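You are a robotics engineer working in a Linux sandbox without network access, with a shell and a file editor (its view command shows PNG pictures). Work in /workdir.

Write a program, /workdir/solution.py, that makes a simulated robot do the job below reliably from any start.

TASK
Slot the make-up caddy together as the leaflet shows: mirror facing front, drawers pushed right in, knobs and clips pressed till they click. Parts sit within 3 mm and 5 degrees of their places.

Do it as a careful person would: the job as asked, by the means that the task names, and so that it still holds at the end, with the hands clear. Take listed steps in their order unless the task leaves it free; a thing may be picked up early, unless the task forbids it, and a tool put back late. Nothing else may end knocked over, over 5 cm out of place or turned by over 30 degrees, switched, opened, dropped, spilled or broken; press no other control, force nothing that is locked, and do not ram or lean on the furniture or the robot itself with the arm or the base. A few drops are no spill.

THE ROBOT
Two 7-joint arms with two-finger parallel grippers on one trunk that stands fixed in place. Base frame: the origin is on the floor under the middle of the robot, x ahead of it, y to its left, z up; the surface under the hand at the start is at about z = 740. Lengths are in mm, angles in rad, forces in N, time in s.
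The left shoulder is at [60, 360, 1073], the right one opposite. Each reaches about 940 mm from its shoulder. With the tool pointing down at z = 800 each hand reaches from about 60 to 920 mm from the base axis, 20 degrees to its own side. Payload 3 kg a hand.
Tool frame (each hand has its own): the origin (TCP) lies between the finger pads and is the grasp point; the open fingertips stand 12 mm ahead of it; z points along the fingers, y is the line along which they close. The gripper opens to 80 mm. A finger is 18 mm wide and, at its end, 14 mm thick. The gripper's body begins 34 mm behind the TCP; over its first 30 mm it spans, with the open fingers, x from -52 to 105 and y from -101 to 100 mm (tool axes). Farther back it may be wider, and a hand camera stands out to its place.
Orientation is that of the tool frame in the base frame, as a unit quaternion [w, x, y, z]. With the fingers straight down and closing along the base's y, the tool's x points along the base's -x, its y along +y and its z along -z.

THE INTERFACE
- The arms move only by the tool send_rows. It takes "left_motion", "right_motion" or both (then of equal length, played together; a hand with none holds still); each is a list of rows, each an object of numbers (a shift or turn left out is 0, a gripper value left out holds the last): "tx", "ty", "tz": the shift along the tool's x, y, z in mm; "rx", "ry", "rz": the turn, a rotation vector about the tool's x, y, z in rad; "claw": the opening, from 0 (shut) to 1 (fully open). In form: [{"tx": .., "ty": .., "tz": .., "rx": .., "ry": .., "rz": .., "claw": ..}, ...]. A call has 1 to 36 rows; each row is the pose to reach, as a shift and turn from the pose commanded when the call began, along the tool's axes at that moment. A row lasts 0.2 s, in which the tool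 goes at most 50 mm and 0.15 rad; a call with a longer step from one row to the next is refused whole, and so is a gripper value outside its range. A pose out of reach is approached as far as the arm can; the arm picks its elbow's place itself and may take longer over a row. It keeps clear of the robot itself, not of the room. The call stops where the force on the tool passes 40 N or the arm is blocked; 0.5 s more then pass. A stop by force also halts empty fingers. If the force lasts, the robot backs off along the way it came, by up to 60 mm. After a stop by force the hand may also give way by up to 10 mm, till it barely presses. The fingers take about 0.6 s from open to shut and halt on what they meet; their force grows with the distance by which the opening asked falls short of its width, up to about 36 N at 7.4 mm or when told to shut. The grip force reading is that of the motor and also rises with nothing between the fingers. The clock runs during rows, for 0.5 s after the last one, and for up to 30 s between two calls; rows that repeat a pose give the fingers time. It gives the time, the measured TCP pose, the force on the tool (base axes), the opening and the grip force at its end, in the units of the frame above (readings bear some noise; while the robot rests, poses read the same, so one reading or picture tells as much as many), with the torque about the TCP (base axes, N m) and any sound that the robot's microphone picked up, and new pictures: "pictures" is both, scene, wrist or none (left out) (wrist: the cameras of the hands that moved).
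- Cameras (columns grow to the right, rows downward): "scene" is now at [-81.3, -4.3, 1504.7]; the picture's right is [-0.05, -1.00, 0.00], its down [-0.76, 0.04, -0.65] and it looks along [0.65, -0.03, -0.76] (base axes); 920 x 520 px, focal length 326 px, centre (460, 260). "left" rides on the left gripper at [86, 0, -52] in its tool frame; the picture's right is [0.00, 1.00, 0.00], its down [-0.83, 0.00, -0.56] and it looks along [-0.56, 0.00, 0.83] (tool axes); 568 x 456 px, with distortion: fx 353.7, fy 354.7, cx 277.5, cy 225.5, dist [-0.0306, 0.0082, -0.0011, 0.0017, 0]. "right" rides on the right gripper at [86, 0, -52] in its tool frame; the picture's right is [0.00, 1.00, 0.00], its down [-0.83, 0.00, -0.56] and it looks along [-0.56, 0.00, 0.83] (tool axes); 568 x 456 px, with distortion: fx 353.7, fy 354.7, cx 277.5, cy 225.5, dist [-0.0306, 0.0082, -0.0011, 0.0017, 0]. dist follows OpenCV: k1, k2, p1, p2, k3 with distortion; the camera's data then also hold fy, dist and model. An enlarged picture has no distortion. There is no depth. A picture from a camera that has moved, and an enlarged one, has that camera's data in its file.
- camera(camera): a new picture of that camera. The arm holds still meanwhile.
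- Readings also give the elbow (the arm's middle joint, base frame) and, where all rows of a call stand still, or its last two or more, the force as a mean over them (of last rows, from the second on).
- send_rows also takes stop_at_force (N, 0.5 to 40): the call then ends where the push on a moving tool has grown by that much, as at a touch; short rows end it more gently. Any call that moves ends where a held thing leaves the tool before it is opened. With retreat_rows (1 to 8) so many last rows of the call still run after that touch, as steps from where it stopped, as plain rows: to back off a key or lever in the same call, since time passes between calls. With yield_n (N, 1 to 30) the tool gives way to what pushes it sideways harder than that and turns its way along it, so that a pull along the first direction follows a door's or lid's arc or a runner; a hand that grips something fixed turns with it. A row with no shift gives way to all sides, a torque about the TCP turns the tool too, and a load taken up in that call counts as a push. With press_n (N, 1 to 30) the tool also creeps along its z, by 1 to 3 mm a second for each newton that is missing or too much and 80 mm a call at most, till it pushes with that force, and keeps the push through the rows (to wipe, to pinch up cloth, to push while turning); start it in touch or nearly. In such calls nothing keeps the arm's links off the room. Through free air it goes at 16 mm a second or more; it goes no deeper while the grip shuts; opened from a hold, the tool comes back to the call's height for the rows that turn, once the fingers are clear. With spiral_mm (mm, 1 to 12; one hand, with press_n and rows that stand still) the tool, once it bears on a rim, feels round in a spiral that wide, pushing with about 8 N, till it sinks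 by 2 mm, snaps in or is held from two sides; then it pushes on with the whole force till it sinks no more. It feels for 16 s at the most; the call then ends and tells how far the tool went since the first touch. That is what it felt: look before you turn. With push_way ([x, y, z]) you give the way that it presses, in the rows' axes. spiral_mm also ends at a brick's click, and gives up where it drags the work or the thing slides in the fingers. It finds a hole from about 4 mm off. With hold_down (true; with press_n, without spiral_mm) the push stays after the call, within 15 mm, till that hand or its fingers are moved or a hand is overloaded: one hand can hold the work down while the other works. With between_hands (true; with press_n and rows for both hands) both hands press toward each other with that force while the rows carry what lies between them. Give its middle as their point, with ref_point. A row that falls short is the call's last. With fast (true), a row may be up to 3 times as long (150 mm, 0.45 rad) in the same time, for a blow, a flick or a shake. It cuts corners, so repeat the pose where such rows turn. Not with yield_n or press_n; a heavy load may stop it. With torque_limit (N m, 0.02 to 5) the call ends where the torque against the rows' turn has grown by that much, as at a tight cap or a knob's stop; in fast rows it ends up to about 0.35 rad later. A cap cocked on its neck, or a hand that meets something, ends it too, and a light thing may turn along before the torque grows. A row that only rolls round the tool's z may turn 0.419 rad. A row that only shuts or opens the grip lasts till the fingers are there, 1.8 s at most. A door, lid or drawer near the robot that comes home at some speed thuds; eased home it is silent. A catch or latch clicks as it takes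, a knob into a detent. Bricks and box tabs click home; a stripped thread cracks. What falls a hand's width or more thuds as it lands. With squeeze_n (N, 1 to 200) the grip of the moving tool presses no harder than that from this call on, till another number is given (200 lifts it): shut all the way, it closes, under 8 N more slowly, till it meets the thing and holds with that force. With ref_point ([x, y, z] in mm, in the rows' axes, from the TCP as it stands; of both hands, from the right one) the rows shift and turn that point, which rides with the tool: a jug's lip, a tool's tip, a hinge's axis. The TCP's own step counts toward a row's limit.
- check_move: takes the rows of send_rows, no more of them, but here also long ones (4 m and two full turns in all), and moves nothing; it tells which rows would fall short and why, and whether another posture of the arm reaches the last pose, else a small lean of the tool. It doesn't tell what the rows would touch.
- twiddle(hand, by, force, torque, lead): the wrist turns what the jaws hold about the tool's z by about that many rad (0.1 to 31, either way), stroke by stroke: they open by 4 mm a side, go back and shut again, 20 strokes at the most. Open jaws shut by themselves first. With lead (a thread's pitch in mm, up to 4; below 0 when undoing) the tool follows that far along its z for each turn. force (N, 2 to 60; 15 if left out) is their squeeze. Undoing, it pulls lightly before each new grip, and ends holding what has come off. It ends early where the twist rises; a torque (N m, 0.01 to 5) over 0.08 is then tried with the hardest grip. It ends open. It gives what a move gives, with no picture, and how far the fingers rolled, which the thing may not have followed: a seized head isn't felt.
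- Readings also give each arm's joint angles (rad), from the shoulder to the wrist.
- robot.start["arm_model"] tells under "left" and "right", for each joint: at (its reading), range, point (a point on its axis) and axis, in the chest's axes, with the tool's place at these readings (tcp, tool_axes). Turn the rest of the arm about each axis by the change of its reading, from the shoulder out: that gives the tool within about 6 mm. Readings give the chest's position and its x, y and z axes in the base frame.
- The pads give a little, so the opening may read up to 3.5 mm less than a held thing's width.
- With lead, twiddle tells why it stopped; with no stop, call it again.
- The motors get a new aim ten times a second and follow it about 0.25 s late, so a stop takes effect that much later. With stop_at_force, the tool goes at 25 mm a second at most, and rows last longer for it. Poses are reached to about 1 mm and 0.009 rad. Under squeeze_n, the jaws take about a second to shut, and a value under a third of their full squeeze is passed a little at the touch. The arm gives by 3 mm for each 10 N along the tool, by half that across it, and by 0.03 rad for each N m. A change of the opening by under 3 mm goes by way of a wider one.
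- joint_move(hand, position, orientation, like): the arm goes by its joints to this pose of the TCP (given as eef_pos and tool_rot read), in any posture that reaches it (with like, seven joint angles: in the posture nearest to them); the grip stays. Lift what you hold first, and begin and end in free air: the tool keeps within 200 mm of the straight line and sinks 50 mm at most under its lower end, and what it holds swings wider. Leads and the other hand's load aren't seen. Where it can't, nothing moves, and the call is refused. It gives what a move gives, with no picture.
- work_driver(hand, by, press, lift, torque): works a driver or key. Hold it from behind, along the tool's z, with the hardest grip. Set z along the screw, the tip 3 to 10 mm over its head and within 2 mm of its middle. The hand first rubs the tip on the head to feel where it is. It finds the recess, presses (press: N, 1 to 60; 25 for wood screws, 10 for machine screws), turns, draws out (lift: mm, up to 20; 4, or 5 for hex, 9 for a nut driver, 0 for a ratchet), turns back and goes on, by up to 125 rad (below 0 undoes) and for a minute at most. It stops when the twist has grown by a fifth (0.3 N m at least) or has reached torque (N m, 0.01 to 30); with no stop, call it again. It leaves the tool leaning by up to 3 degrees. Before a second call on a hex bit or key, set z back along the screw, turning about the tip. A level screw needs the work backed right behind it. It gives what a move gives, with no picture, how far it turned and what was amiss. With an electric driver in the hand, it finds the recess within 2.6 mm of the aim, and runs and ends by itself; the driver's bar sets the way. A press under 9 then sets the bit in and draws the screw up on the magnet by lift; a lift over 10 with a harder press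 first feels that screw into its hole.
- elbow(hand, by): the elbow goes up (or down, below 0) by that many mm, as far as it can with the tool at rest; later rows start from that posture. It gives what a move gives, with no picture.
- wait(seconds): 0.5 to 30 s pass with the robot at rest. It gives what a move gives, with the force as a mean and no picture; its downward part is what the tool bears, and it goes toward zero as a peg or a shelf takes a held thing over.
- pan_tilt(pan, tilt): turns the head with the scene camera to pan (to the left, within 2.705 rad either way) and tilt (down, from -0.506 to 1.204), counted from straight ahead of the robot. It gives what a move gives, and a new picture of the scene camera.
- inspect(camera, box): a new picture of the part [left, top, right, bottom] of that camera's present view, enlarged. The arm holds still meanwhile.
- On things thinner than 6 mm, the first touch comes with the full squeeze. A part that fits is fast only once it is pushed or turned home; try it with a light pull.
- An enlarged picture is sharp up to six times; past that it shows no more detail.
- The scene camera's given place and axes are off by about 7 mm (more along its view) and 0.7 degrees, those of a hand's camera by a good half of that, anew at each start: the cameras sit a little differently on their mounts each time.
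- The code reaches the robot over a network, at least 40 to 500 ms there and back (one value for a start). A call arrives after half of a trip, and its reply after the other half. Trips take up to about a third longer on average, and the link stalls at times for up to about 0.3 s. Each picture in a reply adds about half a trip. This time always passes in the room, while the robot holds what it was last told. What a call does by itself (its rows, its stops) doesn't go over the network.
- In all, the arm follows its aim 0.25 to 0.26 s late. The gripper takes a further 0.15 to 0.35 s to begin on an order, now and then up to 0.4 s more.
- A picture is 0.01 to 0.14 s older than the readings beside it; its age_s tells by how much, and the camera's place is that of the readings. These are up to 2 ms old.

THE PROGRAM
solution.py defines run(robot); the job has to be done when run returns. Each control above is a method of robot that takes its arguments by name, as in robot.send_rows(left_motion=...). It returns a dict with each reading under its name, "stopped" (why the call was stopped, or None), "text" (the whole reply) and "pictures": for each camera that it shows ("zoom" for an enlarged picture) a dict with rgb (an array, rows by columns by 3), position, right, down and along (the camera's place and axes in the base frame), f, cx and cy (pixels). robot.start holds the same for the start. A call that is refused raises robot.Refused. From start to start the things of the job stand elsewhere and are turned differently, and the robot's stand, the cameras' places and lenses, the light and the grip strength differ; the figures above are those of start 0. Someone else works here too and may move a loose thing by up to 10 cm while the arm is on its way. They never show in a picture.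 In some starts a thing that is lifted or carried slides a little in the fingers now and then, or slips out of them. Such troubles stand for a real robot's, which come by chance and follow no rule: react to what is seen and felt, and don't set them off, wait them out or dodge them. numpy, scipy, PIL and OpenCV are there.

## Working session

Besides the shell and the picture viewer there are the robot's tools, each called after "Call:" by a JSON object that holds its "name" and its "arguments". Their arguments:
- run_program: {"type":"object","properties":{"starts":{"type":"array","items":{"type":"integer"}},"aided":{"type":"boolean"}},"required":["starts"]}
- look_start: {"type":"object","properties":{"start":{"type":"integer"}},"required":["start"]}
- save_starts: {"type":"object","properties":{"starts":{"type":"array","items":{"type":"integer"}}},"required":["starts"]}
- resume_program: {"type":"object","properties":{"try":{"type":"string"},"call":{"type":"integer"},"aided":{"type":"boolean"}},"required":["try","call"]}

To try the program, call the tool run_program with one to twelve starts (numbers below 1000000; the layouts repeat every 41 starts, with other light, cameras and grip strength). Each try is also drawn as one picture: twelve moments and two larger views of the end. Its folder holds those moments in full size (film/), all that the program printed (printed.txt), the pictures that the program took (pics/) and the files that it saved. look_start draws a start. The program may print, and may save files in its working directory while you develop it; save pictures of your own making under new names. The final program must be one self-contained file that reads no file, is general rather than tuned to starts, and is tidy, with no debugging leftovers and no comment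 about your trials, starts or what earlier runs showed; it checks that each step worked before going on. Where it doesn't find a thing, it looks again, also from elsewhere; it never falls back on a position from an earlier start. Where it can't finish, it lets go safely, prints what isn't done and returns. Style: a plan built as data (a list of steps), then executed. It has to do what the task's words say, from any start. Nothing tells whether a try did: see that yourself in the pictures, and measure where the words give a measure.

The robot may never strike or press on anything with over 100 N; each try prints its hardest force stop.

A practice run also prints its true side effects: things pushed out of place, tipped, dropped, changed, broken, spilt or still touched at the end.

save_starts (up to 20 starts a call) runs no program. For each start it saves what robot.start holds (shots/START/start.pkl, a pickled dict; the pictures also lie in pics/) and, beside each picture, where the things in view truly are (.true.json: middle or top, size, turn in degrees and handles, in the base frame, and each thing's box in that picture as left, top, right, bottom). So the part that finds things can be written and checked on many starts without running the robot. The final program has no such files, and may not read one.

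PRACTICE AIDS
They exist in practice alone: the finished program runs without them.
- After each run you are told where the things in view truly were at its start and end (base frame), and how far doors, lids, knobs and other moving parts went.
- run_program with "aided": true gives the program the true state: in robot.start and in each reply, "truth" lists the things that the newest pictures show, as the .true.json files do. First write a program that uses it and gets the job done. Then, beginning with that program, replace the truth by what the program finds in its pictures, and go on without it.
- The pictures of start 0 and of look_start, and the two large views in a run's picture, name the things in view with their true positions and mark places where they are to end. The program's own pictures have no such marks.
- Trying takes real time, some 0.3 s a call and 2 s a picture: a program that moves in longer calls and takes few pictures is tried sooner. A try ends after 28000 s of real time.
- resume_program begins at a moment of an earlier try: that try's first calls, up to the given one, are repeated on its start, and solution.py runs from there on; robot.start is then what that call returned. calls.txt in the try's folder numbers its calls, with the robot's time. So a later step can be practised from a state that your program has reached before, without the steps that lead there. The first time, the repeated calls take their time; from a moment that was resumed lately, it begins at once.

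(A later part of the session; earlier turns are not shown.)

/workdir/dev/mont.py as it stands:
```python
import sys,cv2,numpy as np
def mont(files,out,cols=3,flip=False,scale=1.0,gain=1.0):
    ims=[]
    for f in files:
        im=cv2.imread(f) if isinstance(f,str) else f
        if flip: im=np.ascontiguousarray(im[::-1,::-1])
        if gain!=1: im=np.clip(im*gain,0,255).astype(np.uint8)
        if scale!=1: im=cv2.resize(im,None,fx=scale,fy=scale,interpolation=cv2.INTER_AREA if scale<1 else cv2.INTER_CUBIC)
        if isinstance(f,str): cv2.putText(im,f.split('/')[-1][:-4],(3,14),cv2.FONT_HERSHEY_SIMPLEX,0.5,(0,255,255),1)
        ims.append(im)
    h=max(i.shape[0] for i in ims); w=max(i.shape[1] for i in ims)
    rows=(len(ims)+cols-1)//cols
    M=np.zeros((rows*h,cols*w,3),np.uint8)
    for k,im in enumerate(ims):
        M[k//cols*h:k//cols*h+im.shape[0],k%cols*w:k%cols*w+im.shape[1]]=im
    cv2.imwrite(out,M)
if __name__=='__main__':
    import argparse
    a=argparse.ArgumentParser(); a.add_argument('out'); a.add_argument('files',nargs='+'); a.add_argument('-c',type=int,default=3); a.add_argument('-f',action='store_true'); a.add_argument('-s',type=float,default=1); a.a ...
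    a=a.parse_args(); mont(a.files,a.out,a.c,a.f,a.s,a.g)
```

```bash
cd /workdir && cat src/80_set.py src/90_plan.py; echo ------; cat dev/wrap.py dev/build.py dev/show.sh
```

```text
# ---------------------------------------------------------------------- setting a part in

IN_HAND = np.array([2, .3, 2, .4, 2, .4])       # how a part may be off between the pads, along the tool's axes
ON_TABLE = np.array([1.5, 1.5, .4, .05, .05, .6])
IN_PLACE = np.array([.5, .5, .4, .7, .7, .3])


@dataclass
class Job:
    """How one part gets to its place. Offsets are (x, y, z and turns) from home, in the caddy's frame."""
    part: str
    hands: tuple
    home: np.ndarray
    grasps: list
    approach: list          # offsets on the way to the last one, at which the part is lined up
    entry: tuple = ()       # offsets from there on to where it is let go, if that is not home
    mates: tuple = ()       # the parts it has to meet, if not just the base
    way: tuple = (0, 0, -1)
    force: float = 8.
    pushes: tuple = ()      # how the fingertips can push it home
    backstop: tuple = ()    # how the other hand backs the back board meanwhile
    clicks: bool = False

    def pose(self, offset):
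        """The part's pose in the caddy's frame at that offset."""
        return frame(*(self.home[:3, 3] + offset[:3]), *offset[3:]) @ frame(*-self.home[:3, 3]) @ self.home

    @property
    def last(self):
        return self.entry[-1] if self.entry else (0, 0, 0)

    def path(self, caddy):
        """The part's poses on its way into the caddy."""
        return [caddy @ self.pose(offset) for offset in (*self.approach, *self.entry, self.last)]


def sight(bench, hand, job, views):
    """Fits the held part and the caddy to the views. Returns the frame that the part has to be brought to."""
    part, base = hand.load, bench['base']
    mates = [bench[name] for name in job.mates]
    caddy = bench.riders(base)
    held, whole = Guess([part], IN_HAND, hand.pose), Guess(caddy, ON_TABLE)
    fit([held, whole], views, bench.scene)
    if held.support < .55 or whole.support < .55:
        held, whole = Guess([part], IN_HAND * [3, 1, 3, 1, 3, 1], hand.pose), Guess(caddy, ON_TABLE * [6, 6, 1, 1, 1, 6])
        fit([held, whole], views, bench.scene)
    if held.support < .45:
        raise Trouble(f'the {part.name} is not seen in the hand')
    if whole.support < .45:
        raise Trouble('the caddy is not where it was')
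    if not mates:
        return base.pose
    refine([Guess([part], IN_HAND / 2, hand.pose), Guess([b for b in caddy if b not in mates], ON_TABLE / 2)]
           + [Guess([mate], IN_PLACE, base.pose @ frame(*bench.jobs[mate.name].home[:3, 3])) for mate in mates], views, bench.scene)
    offsets = []
    for mate in mates:
        nearest = mate.shape.skin[part.shape.nearness(place(inv(part.pose) @ mate.pose, mate.shape.skin), 200).argmin()]
        offsets.append(place(mate.pose, nearest) - place(base.pose @ bench.jobs[mate.name].home, nearest))
    return shifted(base.pose, np.mean(offsets, 0))


def post_observer(bench, hand, points, poses):
    """Brings the other hand's camera to where it sees the points across this hand's line of sight."""
    joints = hand.arm.follow(np.array([[hand.pose, *poses]]), hand.joints[None])[0][0, 1:]
    avoid = [body for pose, posture in zip(poses, joints) for body in hand.bodies(pose, posture)]
    middle = points.mean(0)
    own = unit((hand.pose @ hand.camera.mount)[:3, 3] - middle)

    def across(eye):
        return .8 * np.linalg.norm(np.cross(unit(eye - middle), own)) + .3 * abs(unit(eye - middle) @ hand.pose[:3, 1])

    pose = bench.vantage(hand.other, points, slopes=(22, 35, 48), distances=(290, 380), avoid=avoid, merit=across)
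    if pose is None:
        raise Trouble('there is no place to watch from')
    if gap(pose, hand.other.pose)[0] > 5:
        bench.travel(hand.other, pose)
    hand.other.spread(FULL_OPENING)


def both_views(bench, hand, part):
    points = padded(np.vstack([part.points, bench['base'].points]), 8)
    return [hand.picture(points), hand.other.picture(points)]


def reach_for(bench, hand, part, touching, way, later):
    """Brings the shut fingers to 12 mm short of the part, and returns their pose in its frame."""
    touch = best_grasp(bench, hand, part, touching, [part.pose, later])[1]
    if not touch:
        raise Trouble(f'there is no room to push on the {part.name}')
    start = shifted(part.pose @ touch.pose, -12 * way)
    bench.travel(hand, backed(start, 40))
    hand.spread(0)
    hand.line(start, pace=10)
    return touch.pose


def draw_back(hand, way):
    hand.line(shifted(hand.pose, -10 * way), pace=4)
    hand.line(backed(hand.aimed, 60))


def feed(hand, goal, way, force):
    """Takes a part along its way to the goal. Where it rubs, the hand goes on from where the part has led it.
    Tells whether it got there."""
    for _ in range(4):
        before = hand.pose
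        ran = hand.line(goal, pace=2, stop_at_force=force)
        missing = (goal - hand.pose)[:3, 3] @ way
        if ran or missing < 2 or (hand.pose - before)[:3, 3] @ way < 2:
            break
        goal = shifted(hand.pose, missing * way)
    return ran or missing < 2


def set_in(bench, hand, job):
    """Brings the held part to where it is let go."""
    part, target = hand.load, bench['base'].pose

    def tool(offset):
        return target @ job.pose(offset) @ inv(part.local)

    lined_up = job.approach[-1]
    bench.travel(hand, tool(job.approach[0]))
    for attempt in range(4):
        watched = np.vstack([place(target @ job.pose(offset), thinned(part.shape.skin, 200))
                             for offset in (lined_up, job.last)])
        post_observer(bench, hand, watched, [hand.pose, tool(lined_up), tool(job.last), backed(tool(job.last), 70)])
        if not attempt and len(job.approach) > 1:
            target = sight(bench, hand, job, both_views(bench, hand, part))
            hand.line(*map(tool, job.approach), pace=5, stop_at_force=6)
        target = sight(bench, hand, job, both_views(bench, hand, part))
        way, back_board = target[:3, :3] @ job.way, bench['back board']
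        if job.backstop:
            touch = reach_for(bench, hand.other, back_board, job.backstop, -way, back_board.pose)
            hand.other.line(back_board.pose @ touch, pace=2, stop_at_force=3)
        hand.trim(tool(lined_up))
        beyond = 0 if any(job.last) else job.force * (.5 if job.backstop else .3)
        passed = [hand.aimed]
        for pose in map(tool, job.entry[:-1]):
            if not hand.line(pose, pace=2, stop_at_force=job.force):
                break
            passed.append(pose)
        else:
            if not hand.line(shifted(tool(job.last), beyond * way), pace=2, stop_at_force=job.force):
                missing = (tool(job.last) - hand.pose)[:3, 3] @ way
                if missing > 2:
                    feed(hand, shifted(hand.pose, (missing + beyond) * way), way, job.force)
        missing = (tool(job.last) - hand.pose)[:3, 3]
        arrived = np.linalg.norm(missing - way * min(missing @ way, 0)) < 3
        if arrived:
            hand.ease()
        else:
            hand.line(*passed[:len(job.entry) or 1][::-1], pace=4)
        if job.backstop:
            draw_back(hand.other, -way)
        if arrived:
            return
    raise Trouble(f'the {part.name} does not go in')


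def push_home(bench, hand, job):
    """Pushes a part the rest of its way with the fingertips."""
    part, caddy = bench[job.part], bench['base'].pose
    way = caddy[:3, :3] @ job.way
    home = shifted(part.pose, way * ((caddy @ job.home - part.pose)[:3, 3] @ way))
    touch = reach_for(bench, hand, part, job.pushes, way, home)
    hand.line(shifted(home @ touch, (1 + .3 * job.force) * way), pace=2, stop_at_force=job.force)
    part.pose = home
    draw_back(hand, way)
    hand.spread(FULL_OPENING)


def misplacement(bench, hand, part):
    """How far (mm, degrees) a part in the caddy is from its home, by new pictures."""
    rest = [body for body in bench.riders(bench['base']) if body is not part]
    views = both_views(bench, hand, part)
    fit([Guess(rest + [part], ON_TABLE)], views, bench.scene)
    guess = Guess([part], (1.5, 1.5, 2, 1.5, 1.5, 1.5))
    fit([guess, Guess(rest, ON_TABLE / 3)], views, bench.scene)
    middle = frame(*part.shape.middle)
    return gap(bench.jobs[part.name].home @ middle, part.local @ middle) if guess.support > .5 else (np.inf, np.inf)


def mount(bench, job):
    """Fetches a part, sets it in and checks it."""
    hand, part, base = make_room(bench, job), bench[job.part], bench['base']
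    take(bench, hand, part, job.grasps, job.path(base.pose))
    with hand.reserved():
        set_in(bench, hand, job)
        let_go(hand, base)
        hand.spread(FULL_OPENING)
        if job.backstop:
            post_observer(bench, hand, part.points, [hand.pose])
    for _ in range(3):
        distance, angle = misplacement(bench, hand, part)
        print(f'{part.name}: {distance:.1f} mm and {angle:.1f} degrees from its place')
        if distance < 2 and angle < 3:
            return
        if job.pushes and np.isfinite(distance):
            push_home(bench, hand, job)
    raise Trouble(f'the {part.name} does not sit right')


# ---------------------------------------------------------------------- the plan

LEFT, RIGHT = ('left',), ('right',)
SIDES = {'right': 1, 'left': -1}
POST_WALLS, SIDE_WALLS = ('right post wall', 'left post wall'), ('right side wall', 'left side wall')
POST_GRASPS = grips([(20, 0, 150)], (0, 10, -10))
LEANS = (0, 3, -3)


def post_wall_job(side):
    return Job(f'{side} post wall', LEFT, frame(48.5 * SIDES[side], rz=90), POST_GRASPS,
               [(0, 0, 110), (0, 0, 12)], pushes=touches([(20, 0, 160.5)], (0,), yaw=90))


def side_wall_job(side):
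    return Job(f'{side} side wall', LEFT, frame(113.5 * SIDES[side], rz=90),
               grips([(38, 0, 75), (47, 0, 75)], (30, 20)),
               [(0, 0, 110), (0, 0, 12)], pushes=touches([(40, 0, 84)], (30, 20)))


def back_board_job():
    return Job('back board', RIGHT, frame(y=47),
               grips([(x, 0, 82) for x in (0, 12, -12, 70, -70)], (0, 15, -15, 30, -30, 45, -45), turns=(0, 180), leans=LEANS),
               [(0, 0, 180), (0, 0, 93)], mates=POST_WALLS + SIDE_WALLS, force=12,
               pushes=touches([(12, 0, 84), (-12, 0, 84)], (0,)))


def pocket_front_job(side):
    out = SIDES[side]
    return Job(f'{side} pocket front', LEFT, frame(87.5 * out, -46, rz=90 - 90 * out), grips([(10.5, 0, 48)], (0,)),
               [(3 * out, 0, 110), (3 * out, 0, 55)], [(.3 * out, 0, 55), (0, 0, 4.5)],
               pushes=touches([(11, 0, 44)], (0,)))


def divider_job(side):
    out = SIDES[side]
    return Job(f'{side} divider', LEFT, frame(87.5 * out, rz=90 - 90 * out), grips([(1.5, 0, 64)], (20,)),
               [(3 * out, 0, 175), (3 * out, 0, 73)], [(.3 * out, 0, 73), (0, 0, 0)],
               pushes=touches([(0, 0, 64)], (20,)))


def shelf_job():
    return Job('shelf', RIGHT, frame(0, -3.3, 44),
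               grips([(-20.5, -34.75, z) for z in (8, 13.5)], (3,), 25.5, turns=(0, 180)), [(0, -42, 78, 0, 20)],
               [(0, -42, 24, 0, 20), (0, -42, 20), (0, -42, .7), (0, -36, .7)], POST_WALLS, (0, 1, 0), 8,
               touches([(0, -47.5, 2.5)], (-60, -50), yaw=90))


def window_board_job():
    return Job('window board', RIGHT, frame(0, -7, 89), grips([(0, -39.9, z) for z in (9, 13.5)], (0, 10, -10), 21.75),
               [(0, 0, 100, 0, 20), (0, 0, 31, 0, 20), (0, 0, 28), (0, 0, 11)], mates=POST_WALLS,
               pushes=touches([(0, -39.9, 5)], (0,)))


def drawer_job(which, floor, headroom):
    lift = headroom / 2
    return Job(f'{which} drawer', RIGHT, frame(0, -5.5, floor),
               grips([(x, -27, 33) for x in (43.25, -43.25)], (-30, -20, -38), 3.5, yaw=90),
               [(0, -125, 30), (0, -114, lift)], [(0, -42, lift)], POST_WALLS, (0, 1, 0), 8,
               touches([(0, -50, 24)], (-50, -40, -60), yaw=90))


def knob_job(which, floor):
    level = floor + 18.5
    return Job(f'{which} knob', RIGHT, frame(0, -55.5, level, rx=90),
               KNOB_GRASPS,
               [(0, -40, 0), (0, -14, 0)], mates=(f'{which} drawer',), way=(0, 1, 0), force=20,
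               backstop=touches([(0, 2.5, level)], (50, 40, 60), yaw=90), clicks=True)


def mirror_job():
    return Job('mirror', LEFT, frame(0, 20, 112), grips([(0, 0, 73)], (0, 15, -15, 30, -30, 45, -45), 6, leans=LEANS),
               [(0, 0, 70), (0, 0, 28)], mates=POST_WALLS, force=5, pushes=touches([(0, 0, 74)], (0,)))


def clip_job(side):
    return Job(f'{side} clip', RIGHT + LEFT, frame(48.5 * SIDES[side], 20, 150.5, rz=90),
               CLIP_GRASPS,
               [(0, 0, 50), (0, 0, 16)], mates=(f'{side} post wall',), force=20,
               pushes=touches([(0, -4 * SIDES[side], 12.7)], (0,), yaw=90), clicks=True)


def cup_job():
    return Job('cup', LEFT, frame(-81, 23.5), grips([(-7, 0, 100.5)], (-25, -35), 38, turns=(0, 180)),
               [(-5, 0, 180), (-3, 0, 95)], force=5)


PLAN = [
    ('find the parts', survey),
    ('right post wall', mount, post_wall_job('right')),
    ('clear the site', clear_site, False),
    ('turn the base to the hands', turn_caddy, 'right post wall', POST_GRASPS),
    ('left post wall', mount, post_wall_job('left')),
    ('clear round the caddy', clear_site, True),
    ('right side wall', mount, side_wall_job('right')),
    ('left side wall', mount, side_wall_job('left')),
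    ('back board', mount, back_board_job()),
    ('right pocket front', mount, pocket_front_job('right')),
    ('left pocket front', mount, pocket_front_job('left')),
    ('right divider', mount, divider_job('right')),
    ('left divider', mount, divider_job('left')),
    ('shelf', mount, shelf_job()),
    ('window board', mount, window_board_job()),
    ('lower drawer', mount, drawer_job('lower', 0, 1.8)),
    ('upper drawer', mount, drawer_job('upper', 49, 3)),
    ('lower knob', mount, knob_job('lower', 0)),
    ('upper knob', mount, knob_job('upper', 49)),
    ('mirror', mount, mirror_job()),
    ('right clip', mount, clip_job('right')),
    ('left clip', mount, clip_job('left')),
    ('cup', mount, cup_job()),
]
JOBS = [step[2] for step in PLAN if step[1] is mount]


def run(robot):
    bench = Bench(robot, JOBS)
    for index, (_, action, *arguments) in enumerate(PLAN):
        try:
            action(bench, *arguments)
        except Trouble as trouble:
            print(f'Stopped: {trouble}.')
            print('Not done: ' + '; '.join(step[0] for step in PLAN[index:]) + '.')
            return
    print('The caddy is assembled.')
------


# ===== development wrapper =====
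import pickle, time, traceback, copy, base64, zlib, sys
np.set_printoptions(precision=2, suppress=True, linewidth=170)
class Dev:
    n = 0; calls = 0; clock = 0.; truth = {}; f = None; quiet = 0; bench = None; t0 = time.time(); keep = True
def log(*a):
    if Dev.f is None: Dev.f = open('log.txt', 'w')
    print(*a, file=Dev.f, flush=True)
def say(*a): log(*a); print(*a)
def overlay(view, bodies, scene):
    im = np.clip(view.rgb[..., ::-1] * 1.2, 0, 255).astype(np.uint8); k = 1.5
    im = cv2.resize(im, None, fx=k, fy=k, interpolation=cv2.INTER_CUBIC)
    P, D = view.edges_of(bodies, scene) if bodies else ([], [])
    if len(P):
        px, d, n = view.across(P, D); off, cl = view.nearest_edge(px, n, 1.5)
        ok = (cl > .3) & (abs(off) < 2.5 * np.hypot(.4, .15 * view.focal / d))
        for p, o in zip(px, ok): cv2.circle(im, tuple(np.int32(((p + .5) * k - .5) * 16)), 14, (0, 255, 0) if o else (0, 0, 255), -1, cv2.LINE_AA, 4)
    return np.ascontiguousarray(im[::-1, ::-1]) if view.pose[2, 1] > 0 else im
SHAPES = {id(v): k for k, v in list(globals().items()) if isinstance(v, Shape)}
SHAPES.update({id(r[1]): f'RACKS[{i}][1]' for i, r in enumerate(RACKS)})
def pack(b): return (b.name, SHAPES.get(id(b.shape)) or ((b.shape.solids[0].centres, b.shape.solids[0].radii) if isinstance(b.shape.solids[0], Balls) else None), b.pose)
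def packview(v): return dict(png=cv2.imencode('.webp', v.rgb, [cv2.IMWRITE_WEBP_QUALITY, 97])[1], f=v.focal, c=v.centre, pose=v.pose, screens=[pack(b) for b in v.screens], cast=v.cast)
_init = View.__init__
def _vinit(self, picture, pose, screens=(), cast=(0, 0)): _init(self, picture, pose, screens, cast); self.cast = cast
View.__init__ = _vinit
_fit, _find = fit, find
def fit(guesses, views, scene):
    Dev.n += 1; tag = f'f{Dev.n:03d}'
    pickle.dump(dict(views=[packview(v) for v in views], scene=[pack(b) for b in scene], guesses=[([pack(b) for b in g.bodies], g.spread, g.anchor) for g in guesses]), open(tag + '.pkl', 'wb'))
    t = time.time(); r = _fit(guesses, views, scene)
    log(f'  {tag} {time.time() - t:.1f}s', *[f'| {g.bodies[0].name} {g.step} sup {g.support:.2f} n {g.seen}' for g in guesses])
    ims = [overlay(v, sum((g.bodies for g in guesses), []), scene) for v in views]
    cv2.imwrite(tag + '.jpg', np.hstack([cv2.resize(i, (i.shape[1] * 684 // i.shape[0], 684)) for i in ims]), [1, 88])
    return r
def find(group, view, others, level, inside):
    Dev.n += 1; tag = f'f{Dev.n:03d}'
    pickle.dump(dict(views=[packview(view)], scene=[pack(b) for b in others], find=(group[0].name, SHAPES[id(group[0].shape)]), level=level, racks=Dev.bench.racks), open(tag + '.pkl', 'wb'))
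    t = time.time(); q, pose = _find(group, view, others, level, inside)
    log(f'  {tag} {time.time() - t:.1f}s find {group[0].name} q {q:.2f}', None if pose is None else untwist(pose))
    b = [] if pose is None else [Body('x', group[0].shape, pose)]
    cv2.imwrite(tag + '.jpg', overlay(view, b, b + others), [1, 88])
    return q, pose
class Tap:
    def __init__(s, robot): s._r = robot; s.start = robot.start; s.Refused = robot.Refused
    def __getattr__(s, name):
        def call(**kw):
            r = getattr(s._r, name)(**kw); Dev.calls += 1
            tr = r.get('truth'); tr = tr.get('things') if isinstance(tr, dict) else tr
            if tr: Dev.truth = tr
            if 'clock' in r: Dev.clock = r['clock']
            h = kw.get('hand') or ('left' if 'left_motion' in kw else 'right' if 'right_motion' in kw else None)
            if h:
                rows = kw.get(h + '_motion') or [{}]; opt = {k: v for k, v in kw.items() if not k.endswith('_motion') and k not in ('hand', 'position', 'orientation', 'like')}
                last = np.array([rows[-1].get(k, 0) for k in ('tx', 'ty', 'tz')])
                extra = [l for l in r['text'].split('\n') if (':' not in l[:22] or 'ound' in l) and 'joints allow' not in l and l != r['stopped']] + [f'{k}={v}' for k, v in r.items() if not k.startswith(('left', 'right', 'chest', 'head')) and k not in ('clock', 'text', 'stopped', 'pictures', 'truth')]
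                log(f'#{Dev.calls} {Dev.clock:.1f} {h[0]} {name[:5]} n{len(rows)} {last.round(1)}', rows[-1].get('claw', ''), opt or '', '->', np.array(r[h + '_eef_pos']), 'F', np.array(r[h + '_wrist_force']), 'T', np.array(r[h + '_torque']), 'w', r[h + '_grip_width'], ('STOP ' + r['stopped'].replace('the force on the tool changed by as much as was asked', 'force').split('; the commanded')[0]) if r['stopped'] else '', ' '.join(extra)[:300])
            return r
        return call
_binit = Bench.__init__
def _bench(self, robot, jobs): _binit(self, robot, jobs); Dev.bench = self
Bench.__init__ = _bench
_ls = least_squares
def least_squares(*a, **k):
    r = _ls(*a, **k); log('  ls', r.x, 'rms', np.std(r.fun[:-18]) * .4); return r
def state_of(b):
    par = lambda p: None if p is None else p.name
    return dict(things=[(n, SHAPES[id(t.shape)], t.local, par(t.parent)) for n, t in b.things.items()], racks=b.racks, calls=Dev.calls,
                cams={c.name: (c.mount, c.cast, c.focal, c.centre, c.size) for c in (b.left.camera, b.right.camera, b.head)},
                loads={h.name: h.load and h.load.name for h in (b.left, b.right)}, arms={h.name: h.arm.__dict__ for h in (b.left, b.right)})
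def restore(b, st):
    hands = {'left': b.left, 'right': b.right}
    b.things = {n: Body(n, eval(s), l) for n, s, l, p in st['things']}
    for n, s, l, p in st['things']: b[n].parent = hands.get(p) or b.things.get(p)
    set_racks(b, st['racks'])
    b.head = Camera.__new__(Camera); b.head.name, b.head.robot = 'scene', b.robot
    for c in (b.left.camera, b.right.camera, b.head): c.mount, c.cast, c.focal, c.centre, c.size = st['cams'][c.name]
    for n, h in hands.items(): h.load = b.things.get(st['loads'][n])
    Dev.calls = st['calls']
_rate = best_grasp
def best_grasp(bench, hand, part, *a):
    t = time.time(); m, g = _rate(bench, hand, part, *a); log(f'  grasp {time.time() - t:.1f}s {m:.1f}', hand.name, part.name, g and f'{g.pose[:3, 3]} z {g.pose[:3, 2]} x {g.pose[:3, 0]} turn {g.turn} lean {g.lean}'); return m, g
_mis = misplacement
def misplacement(bench, hand, part):
    H = bench.jobs[part.name].home; r = _mis(bench, hand, part); log('  PLACED', part.name, untwist(frame(*-H[:3, 3]) @ part.local @ inv(H) @ frame(*H[:3, 3])), np.array(r)); return r
_sight = sight
def sight(bench, hand, job, views):
    r = _sight(bench, hand, job, views); log('  sight: mates off', untwist(inv(bench['base'].pose) @ r)[:3], 'in hand', untwist(hand.load.local @ hand.grasp.pose)); return r
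RESUME = None; STOP = None; HOOK = None
_run = run
def run(robot):
    if RESUME:
        st = pickle.loads(zlib.decompress(base64.b64decode(RESUME))); start = dict(robot.start)
        start.update(arm_model=st['arm_model'], pictures={h: dict(position=[0, 0, 0], along=[0, 0, 1], down=[0, 1, 0], f=1, cx=0, cy=0, rgb=np.zeros((2, 2, 3))) for h in ('left', 'right')})
        if 'left_eef_pos' not in start: start.update({k: v for k, v in robot.wait(seconds=.5).items() if k != 'pictures'})
        tap = Tap(robot); tap.start = start
    else: tap = Tap(robot)
    def wrapped(k, label, action):
        def go(bench, *a):
            if RESUME and k == FIRST and not bench.things: restore(bench, st)
            if k:
                pickle.dump(dict(state_of(bench), k=k, arm_model=tap.start['arm_model']), open(f'state{k:02d}.pkl', 'wb'))
            log(f'== step {k} {label} calls {Dev.calls} clock {Dev.clock:.0f} real {time.time() - Dev.t0:.0f}')
            try: return action(bench, *a)
            except Trouble as e:
                say('TROUBLE', e)
                if bench.left.load or bench.right.load: raise
        return go
    PLAN[:] = [(s[0], wrapped(k, s[0], s[1]), *s[2:]) for k, s in enumerate(PLAN)][FIRST if RESUME else 0:STOP]
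    if HOOK: PLAN.append(('hook', wrapped(STOP or 99, 'hook', HOOK)))
    try: _run(tap)
    except Exception: say(traceback.format_exc())
    log(f'end clock {Dev.clock:.0f} real {time.time() - Dev.t0:.0f} calls {Dev.calls}')
    b = Dev.bench
    for t in b.scene: log(t.name, getattr(t.parent, 'name', None), untwist(t.local))
import glob,sys,argparse,zlib,base64,pickle
a=argparse.ArgumentParser(); a.add_argument('--final',action='store_true'); a.add_argument('--resume'); a.add_argument('--stop',type=int); a.add_argument('--hook'); a.add_argument('--first',type=int); a=a.parse_args()
s=''.join(open(f).read() for f in sorted(glob.glob('/workdir/src/[0-9]*.py')))
if not a.final:
    s+=open('/workdir/dev/wrap.py').read()
    if a.resume:
        r,k=a.resume.split(':'); raw=open(glob.glob(f'/workdir/runs/{r}*/state{int(k):02d}.pkl')[0],'rb').read()
        s+=f'RESUME = {base64.b64encode(zlib.compress(raw))!r}\n'; s+=f'FIRST = {a.first or int(k)}\n'; print('resume at call',pickle.loads(raw)['calls'])
    if a.stop: s+=f'STOP = {a.stop}\n'
    if a.hook: s+=open(f'/workdir/dev/{a.hook}').read()+'\nHOOK = hook\n'
compile(s,'solution.py','exec'); open('/workdir/solution.py','w').write(s); print(s.count('\n'),'lines')
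#!/bin/bash
# show.sh RUN FROM [TO]
sed -n "/== step $2 /,/== step ${3:-99} \|^end clock/p" /workdir/runs/$1*/log.txt | grep -v "send_ n1 .*w [2-8][0-9]\.\|joint n1.*w [0-9.]* *$" | sed "s/ T \[[^]]*\]//; s/{'stop_at_force': \([0-9.]*\)}/<\1>/; s/  */ /g; s/send_ //" | cut -c1-${W:-170}
```

```bash
cd /workdir && cat dev/dry.py dev/replay.py dev/lev.py dev/sub.py
```

```text
"""kinematic dry run with perfect perception: python dev/dry.py starts..."""
import sys,os
os.environ['OMP_NUM_THREADS']=os.environ['OPENBLAS_NUM_THREADS']='1'
exec(open('/workdir/dev/lib.py').read())
import traceback,builtins
V='-v' in sys.argv
class Fake:
    class Refused(Exception): pass
    def __init__(s,start):
        s.start=start; s.state={k:v for k,v in start.items() if k not in('pictures',)}; s.n=0; s.worst={}
    def put(s,h,pose,q):
        s.state[h+'_eef_pos']=pose[:3,3]; s.state[h+'_tool_rot']=np.roll(Rotation.from_matrix(pose[:3,:3]).as_quat(),1); s.state[h+'_joint angles']=q
    def reply(s): s.n+=1; return dict(s.state,stopped=None,text='click',sound='click')
    def joint_move(s,hand,position,orientation,like):
        s.put(hand,read_pose(position,orientation),like); return s.reply()
    def wait(s,seconds): return s.reply()
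    def send_rows(s,**k):
        for h in('left','right'):
            rows=k.get(h+'_motion')
            if not rows: continue
            H=getattr(B,h); P=H.pose@twist([[r.get(a,0)*f for a,f in zip(('tx','ty','tz','rx','ry','rz'),[1]*3+[180/np.pi]*3)] for r in rows])
            (q,),(aw,)=H.arm.follow(np.array([[H.pose,*P]]),H.joints[None]); q,aw=q[1:],aw[1:]
            if np.isinf(aw).any() or abs(np.diff(np.r_[H.joints[None],q],axis=0)).max()>1.2: note(f'{h} rows infeasible at {P[-1][:3,3]} jump {abs(np.diff(np.r_[H.joints[None],q],axis=0)).max(0)}')
            if 'tx' in rows[0]:
                c=H.clearance(P,q,H.other.bodies(),20).min()
                if c<10: note(f'{h} near other arm {c:.0f}')
                load,H.load=H.load,None
                for b in B.scene+B.surroundings:
                    if b is load or (s.label=='turn the base to the hands' and load): continue
                    c=H.clearance(P,q,[b],3).min()
                    if c<.5 and not(H.opening<1): note(f'{h} hand touches {b.name} {c:.1f}')
                H.load=load
            s.put(h,P[-1],q[-1])
            if 'claw' in rows[-1]:
                w=rows[-1]['claw']*80
                if w==0 and GR[0] and GR[0].width and sys._getframe(4).f_code.co_name=='grip': w=GR[0].width-.5
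                s.state[h+'_grip_width']=w
        return s.reply()
def note(m):
    if (R.label,m[:28]) not in NOTES: NOTES.add((R.label,m[:28])); builtins.print('   !',R.label,':',m)
GR=[None]; _bg=best_grasp
def best_grasp(bench,hand,part,*a):
    t=time.time(); m,g=_bg(bench,hand,part,*a); GR[0]=g
    if V or (g and m<-6 and sys._getframe(1).f_code.co_name=='grip'): builtins.print(f'     {hand.name} {part.name} {m:.1f} {time.time()-t:.1f}s',g and f'{g.pose[:3,3]} z {g.pose[:3,2]} x {g.pose[:3,0]} turn {g.turn} lean {g.lean}')
    if (not g or m<-6.5) and W and (sys._getframe(1).f_code.co_name=='grip' or sys._getframe(3).f_code.co_name=='make_room' or sys._getframe(1).f_code.co_name=='reach_for'): why(bench,hand,part,*a)
    return m,g
W='-w' in sys.argv
def why(bench,hand,part,grasps,later,along=()):
    out=[]
    for g in grasps:
        poses=np.array([backed(g.seat(part)@g.pose,d) for d in(70,25,0)]+[p@g.pose for p in later]+[backed(later[-1]@g.pose,30)])
        q,aw=[np.concatenate(r,1)[0] for r in zip(*map(hand.arm.follow,[poses[None,:3],poses[None,3:]]))]; bad=[]
        for b in bench.obstacles(hand,[part]):
            c=hand.clearance(poses,q,[b],5,g.opening)
            if c.min()<2.5: bad.append((round(c.min(),1),b.name,int(c.argmin())))
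        out.append((np.isinf(aw).any()*100-min([b[0] for b in bad]+[3]),f'        {g.pose[:3,3]} z {g.pose[:3,2]} x {g.pose[:3,0]} t{g.turn} l{g.lean} aw {aw.max():.1f}@{aw.argmax()} '+' '.join(f'{n}@{k}:{c:.1f}' for c,n,k in sorted(bad)[:4])))
    builtins.print('      why',part.name); [builtins.print(o[1]) for o in sorted(out)[:6]]
_fw=Bench.free_way
def fw(self,hand,goal,posture):
    r=_fw(self,hand,goal,posture); obstacles=self.obstacles(hand)+hand.other.bodies()
    if r is None and '-n' in sys.argv:
        q=np.linspace(hand.joints,posture,20); P=hand.arm.forward(q)[0]
        builtins.print('      no way',hand.name,hand.pose[:3,3],'->',goal[:3,3],goal[:3,2],hand.joints,posture,[(b.name,hand.clearance(P,q,[b],30).round().tolist()) for b in obstacles if hand.clearance(P,q,[b],30).min()<24])
    return r
Bench.free_way=fw
def fake_locate(self,bodies,spot,radius=0):
    for b in bodies:
        if b.shape is KNOB and b.pose[2,2]>-.9: z=b.pose[:3,2]; b.pose=frame(*b.pose[:2,3],740,rz=np.degrees(np.arctan2(z[1],z[0])))@frame(z=6.5,ry=88)
Bench.locate=fake_locate
_sa=set_aside
def set_aside(bench,thing,site):
    a=thing.middle; t=time.time(); r=_sa(bench,thing,site); builtins.print('     aside',R.label,':',thing.name,a,'->',thing.middle,r,f'{time.time()-t:.0f}s'); return r
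def fit(gs,views,scene):
    for g in gs: g.support=1.
    return 1.
refine=fit
Hand.picture=lambda s,p: 1
if not V: print=lambda *a: None
def fake_survey(bench,n):
    dice=np.random.default_rng(n)
    t=json.load(open(f'/workdir/shots/{n%30}/pics/000_scene.true.json')); t=t['things'] if isinstance(t,dict) else t
    get=lambda name:[x for x in t if x['name']==name]
    for h in(bench.left,bench.right): h.line(raised(h.pose,max(1070-h.pose[2,3],1))); bench.park(h)
    for name,shape,_,parts in RACKS:
        bench.things[name]=Body(name,shape); bench.things.update({p:Body(p,f,pose,bench[name]) for p,f,pose in parts})
    set_racks(bench,frame(*get('long back board')[0]['centre'][:2],740))
    bench.things.update({name:Body(name,shape) for name,shape in {**LARGE_THINGS,**SMALL_THINGS}.items()})
    at=lambda x,z,d=0: frame(*x['centre'][:2],z,rz=x['yaw']+d)
    bench['base'].pose=at(get('caddy base')[0],752,0)
    if n>=30: bench['base'].pose=bench['base'].pose@frame(rz=180)
    for nm,x in zip(('lower drawer','upper drawer'),get('small drawer')): bench[nm].pose=at(x,740)
    bench['cup'].pose=at(get('brush cup')[0],740); bench['shelf'].pose=at(get('drawer shelf')[0],756); bench['window board'].pose=at(get('window board')[0],756)
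    bench['upper knob'].pose=bench.racks@frame(-45.5,-25,22); bench['lower knob'].pose=bench.racks@frame(-45.5,25,22)
    todo=[('left clip',frame()),('right clip',frame())]+[[],[('lower knob',frame(z=6.5,ry=88))],[('lower knob',frame(z=16,rx=180))]][n%3]
    for nm,rest in todo:
        bench[nm].local=None
        while 1:
            p=bench.racks@frame(dice.uniform(-200,-75),dice.uniform(-160,150),rz=dice.uniform(0,360))@rest
            if room_for(bench[nm].shape.skin,p[None],bench.scene,20)[0]>GAP: break
        bench[nm].pose=p
GAP=12
for st in PLAN:
    if st[1] is mount: st[2].force=.01
_mis=misplacement; FIRST=set()
def misplacement(bench,hand,part):
    if (part.name,R) not in FIRST and '-p' in sys.argv and [st for st in PLAN if st[0]==part.name][0][2].pushes and 'drawer' not in part.name: FIRST.add((part.name,R)); part.local=raised(bench.jobs[part.name].home,3)
    return _mis(bench,hand,part)
def begin(n):
    global R,B,NOTES
    R=Fake(load(f'/workdir/shots/{n%30}/start.pkl')); R.label='survey'; NOTES=set(); B=Bench(R,JOBS); fake_survey(B,n)
for n in [int(a) for a in sys.argv[1:] if a[0]!='-']:
    t0=time.time(); begin(n)
    builtins.print('== start',n)
    for label,action,*args in PLAN[1:]:
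        R.label=label
        if V: builtins.print('  ',label,f'{time.time()-t0:.0f}s')
        try: action(B,*args)
        except Trouble as e:
            builtins.print('   TROUBLE',label,':',e)
            for h in(B.left,B.right): h.load=None; h.busy=False; R.put(h.name,B.parking(h),h.arm.solve(B.parking(h))[0][0]); h.read(R.state); h.aimed=h.pose
            if action is mount: B[args[0].part].parent=B['base']; B[args[0].part].local=args[0].home
    builtins.print('   site',untwist(B['base'].pose)[[0,1,5]],'calls',R.n,f'{time.time()-t0:.0f}s',flush=True)
"""dry run from a saved state: python dev/replay.py RUN STEP [N]"""
import sys
RUN,K=sys.argv[1],int(sys.argv[2]); N=int(sys.argv[3]) if len(sys.argv)>3 and sys.argv[3][0]!='-' else 1
sys.argv=[a for a in sys.argv if a[0]=='-']; sys.argv.insert(0,'x')
exec(open('/workdir/dev/dry.py').read())
st=load(glob.glob(f'/workdir/runs/{RUN}*/state{K:02d}.pkl')[0]); n=int(glob.glob(f'/workdir/runs/{RUN}*')[0].split('start')[1])
begin(n%41%30)
B.things={nm:Body(nm,eval(s),l) for nm,s,l,p in st['things']}
for nm,s,l,p in st['things']: B[nm].parent=B.things.get(p)
set_racks(B,st['racks'])
_j=Hand.jump
def jump(h,pose,q):
    P=h.arm.forward(np.linspace(h.joints,q,20))[0][:,:3,3]
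    builtins.print('      jump',h.name,h.pose[:3,3],h.joints,'->',pose[:3,3],pose[:3,2],q,'low',P[:,2].min().round()); _j(h,pose,q)
Hand.jump=jump
for label,action,*args in PLAN[K:K+N]:
    R.label=label; builtins.print(label); action(B,*args)
exec(open('/workdir/dev/lib.py').read())
def unpack(t):
    n,s,p=t
    if s is None: return None
    return Body(n, eval(s) if isinstance(s,str) else Shape(None,[Balls(*s)],step=0), p)
def unview(d):
    return View(dict(rgb=cv2.imdecode(d['png'],1),f=d['f'],cx=d['c'][0],cy=d['c'][1]),d['pose'],[b for b in map(unpack,d['screens']) if b],d['cast'])
def loadfit(f):
    d=load(f); return [unview(v) for v in d['views']],{b.name:b for b in map(unpack,d['scene'])},d
if __name__=='__main__':
  import collections
  res=collections.defaultdict(list)
  for f in sorted(glob.glob('runs/017_start*/f0[4-9]?.pkl')):
    d=load(f)
    if 'guesses' not in d or len(d['views'])<2 or len(d['guesses'])<2: continue
    views,sc,d=loadfit(f); base=sc['base']
    grp=[sc[b[0]] for b in d['guesses'][1][0]]
    for v in views:
        g=Guess([base],(.7,.7,.7,.05,.05,.2)); P0=base.pose
        refine([g],[v],list(sc.values())); B=base.pose; M=B@inv(P0); base.pose=P0
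        if g.seen<120: continue
        for b in grp:
            if 'post' not in b.name: continue
            L=inv(P0)@b.pose; L2=L.copy(); L2[2,3]=0
            w=Body('w',b.shape,B@L2)
            pts,dirs=v.edges_of([w],[x for x in sc.values() if x is not b]+[w])
            if not len(pts): continue
            px,dep,n=v.across(pts,dirs); off,cl=v.nearest_edge(px,n,4)
            gz=((v.project(pts+[0,0,1])[0]-px)*n).sum(1)
            loc=place(inv(w.pose),pts)
            ok=(abs(dirs[:,2])<.05)&(cl>.5)&(abs(gz)>.6*v.focal/dep)
            for z,o in zip(loc[ok,2],(off/gz)[ok]): res[round(z,1)].append(o)
  for z in sorted(res): print(z,len(res[z]),np.percentile(res[z],[25,50,75]))
def sub(f,a,b,n=1):
    s=open(f).read(); assert s.count(a)>=1,(f,a); s=s.replace(a,b) if n==0 else s.replace(a,b,n); open(f,'w').write(s)
```

View /workdir/start0/pics/000_scene.png

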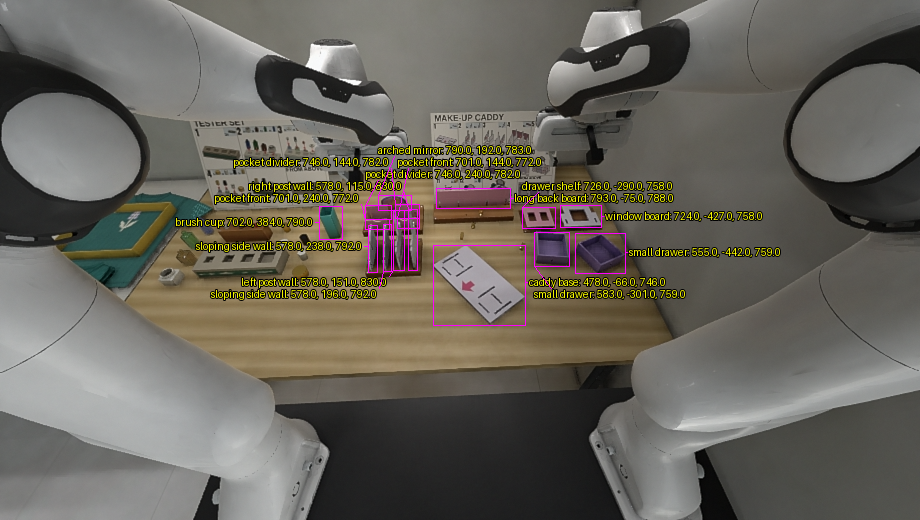

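```bash
cd /workdir && ls runs/021_start0 | grep -v "^f[0-9]" ; ls runs/021_start0/*.png; cat runs/021_start0/printed.txt; cat dev/lib.py; ls pics | head -80
```

```text
calls.txt
film
film.png
log.txt
pics
printed.txt
solution.py
state14.pkl
state15.pkl
state16.pkl
state17.pkl
state18.pkl
state19.pkl
state20.pkl
state21.pkl
runs/021_start0/film.png
window board: 0.6 mm and 0.5 degrees from its place
lower drawer: 41.3 mm and 0.1 degrees from its place
lower drawer: 0.8 mm and 0.2 degrees from its place
upper drawer: 44.6 mm and 3.2 degrees from its place
upper drawer: 2.2 mm and 1.2 degrees from its place
upper drawer: 2.0 mm and 1.6 degrees from its place
TROUBLE the upper drawer does not sit right
lower knob: 13.6 mm and 1.1 degrees from its place
lower knob: 13.6 mm and 1.7 degrees from its place
lower knob: 13.7 mm and 1.4 degrees from its place
TROUBLE the lower knob does not sit right
upper knob: 0.7 mm and 1.4 degrees from its place
mirror: 1.0 mm and 0.4 degrees from its place
right clip: 1.4 mm and 1.1 degrees from its place
TROUBLE the left clip does not go in
Stopped: the left clip does not go in.
Not done: left clip; cup.
import glob,sys,pickle,time,json
import numpy as np,cv2
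sys.path.insert(0,'/workdir/dev')
from mont import mont
for _f in sorted(glob.glob('/workdir/src/[0-9]*.py')):
    exec(compile(open(_f).read(),_f,'exec'))
def load(f): return pickle.load(open(f,'rb'))
def overlay(view,bodies,scene,scale=2,flip=True,gain=1.2):
    im=cv2.resize(np.clip(view.rgb[...,::-1]*gain,0,255).astype(np.uint8),None,fx=scale,fy=scale,interpolation=cv2.INTER_CUBIC)
    P,D=view.edges_of(bodies,scene)
    if len(P):
        px,d,n=view.across(P,D); off,cl=view.nearest_edge(px,n,1.5)
        ok=(cl>.3)&(abs(off)<2*np.hypot(.4,.15*view.focal/d))
        for p,o in zip(px,ok):
            cv2.circle(im,tuple(np.int32(((p+.5)*scale-.5)*16)),int(8*scale),(0,255,0) if o else (0,0,255),-1,cv2.LINE_AA,4)
    return np.ascontiguousarray(im[::-1,::-1]) if flip and view.pose[2,1]>0 else im
def oldview(f,h,cal=True):
    import meas
    d=load('/workdir/runs/'+f+'.pkl'); p=meas.L0(f,h) if cal else d['pic']
    T=aim(p['position'],p['along'],p['down']); v=View(p,T); v.state=d['state']; v.extra=d['extra']; return v
def toolpose(st,h):
    T=np.eye(4); q=st[h+'_tool_rot']; T[:3,:3]=Rotation.from_quat([*q[1:],q[0]]).as_matrix(); T[:3,3]=st[h+'_eef_pos']; return T
np.set_printoptions(precision=2,suppress=True,linewidth=170)
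def rectify(view,T,ur,vr,s=5,w=0,outline=None,gain=1.3,grid=10):
    """T: frame whose x,y span the plane"""
    u=np.arange(ur[0],ur[1],1/s); v=np.arange(vr[1],vr[0],-1/s)
    U,V=np.meshgrid(u,v); px=view.project(place(T,np.stack([U,V,U*0+w],-1)))[0].astype('f')
    im=np.clip(cv2.remap(np.ascontiguousarray(view.rgb[...,::-1]),px,None,cv2.INTER_CUBIC)*gain,0,255).astype(np.uint8)
    ov=im.copy()
    if grid:
        for a in np.arange(np.ceil(ur[0]/grid)*grid,ur[1],grid):
            c=int(round((a-ur[0])*s)); cv2.line(ov,(c,0),(c,im.shape[0]),(255,255,0),1); cv2.putText(im,f'{a:g}',(c+1,10),0,0.35,(0,255,255),1)
        for a in np.arange(np.ceil(vr[0]/grid)*grid,vr[1],grid):
            c=int(round((vr[1]-a)*s)); cv2.line(ov,(0,c),(im.shape[1],c),(255,255,0),1); cv2.putText(im,f'{a:g}',(0,c-1),0,0.35,(0,255,255),1)
        im=cv2.addWeighted(im,.85,ov,.15,0)
    for loop in outline or []:
        p=np.c_[(loop[:,0]-ur[0])*s,(vr[1]-loop[:,1])*s]
        cv2.polylines(im,[np.int32(p*16)],True,(0,255,0),1,cv2.LINE_AA,4)
    return im
clips.png
leafm.png
m1.png
m2.png
```

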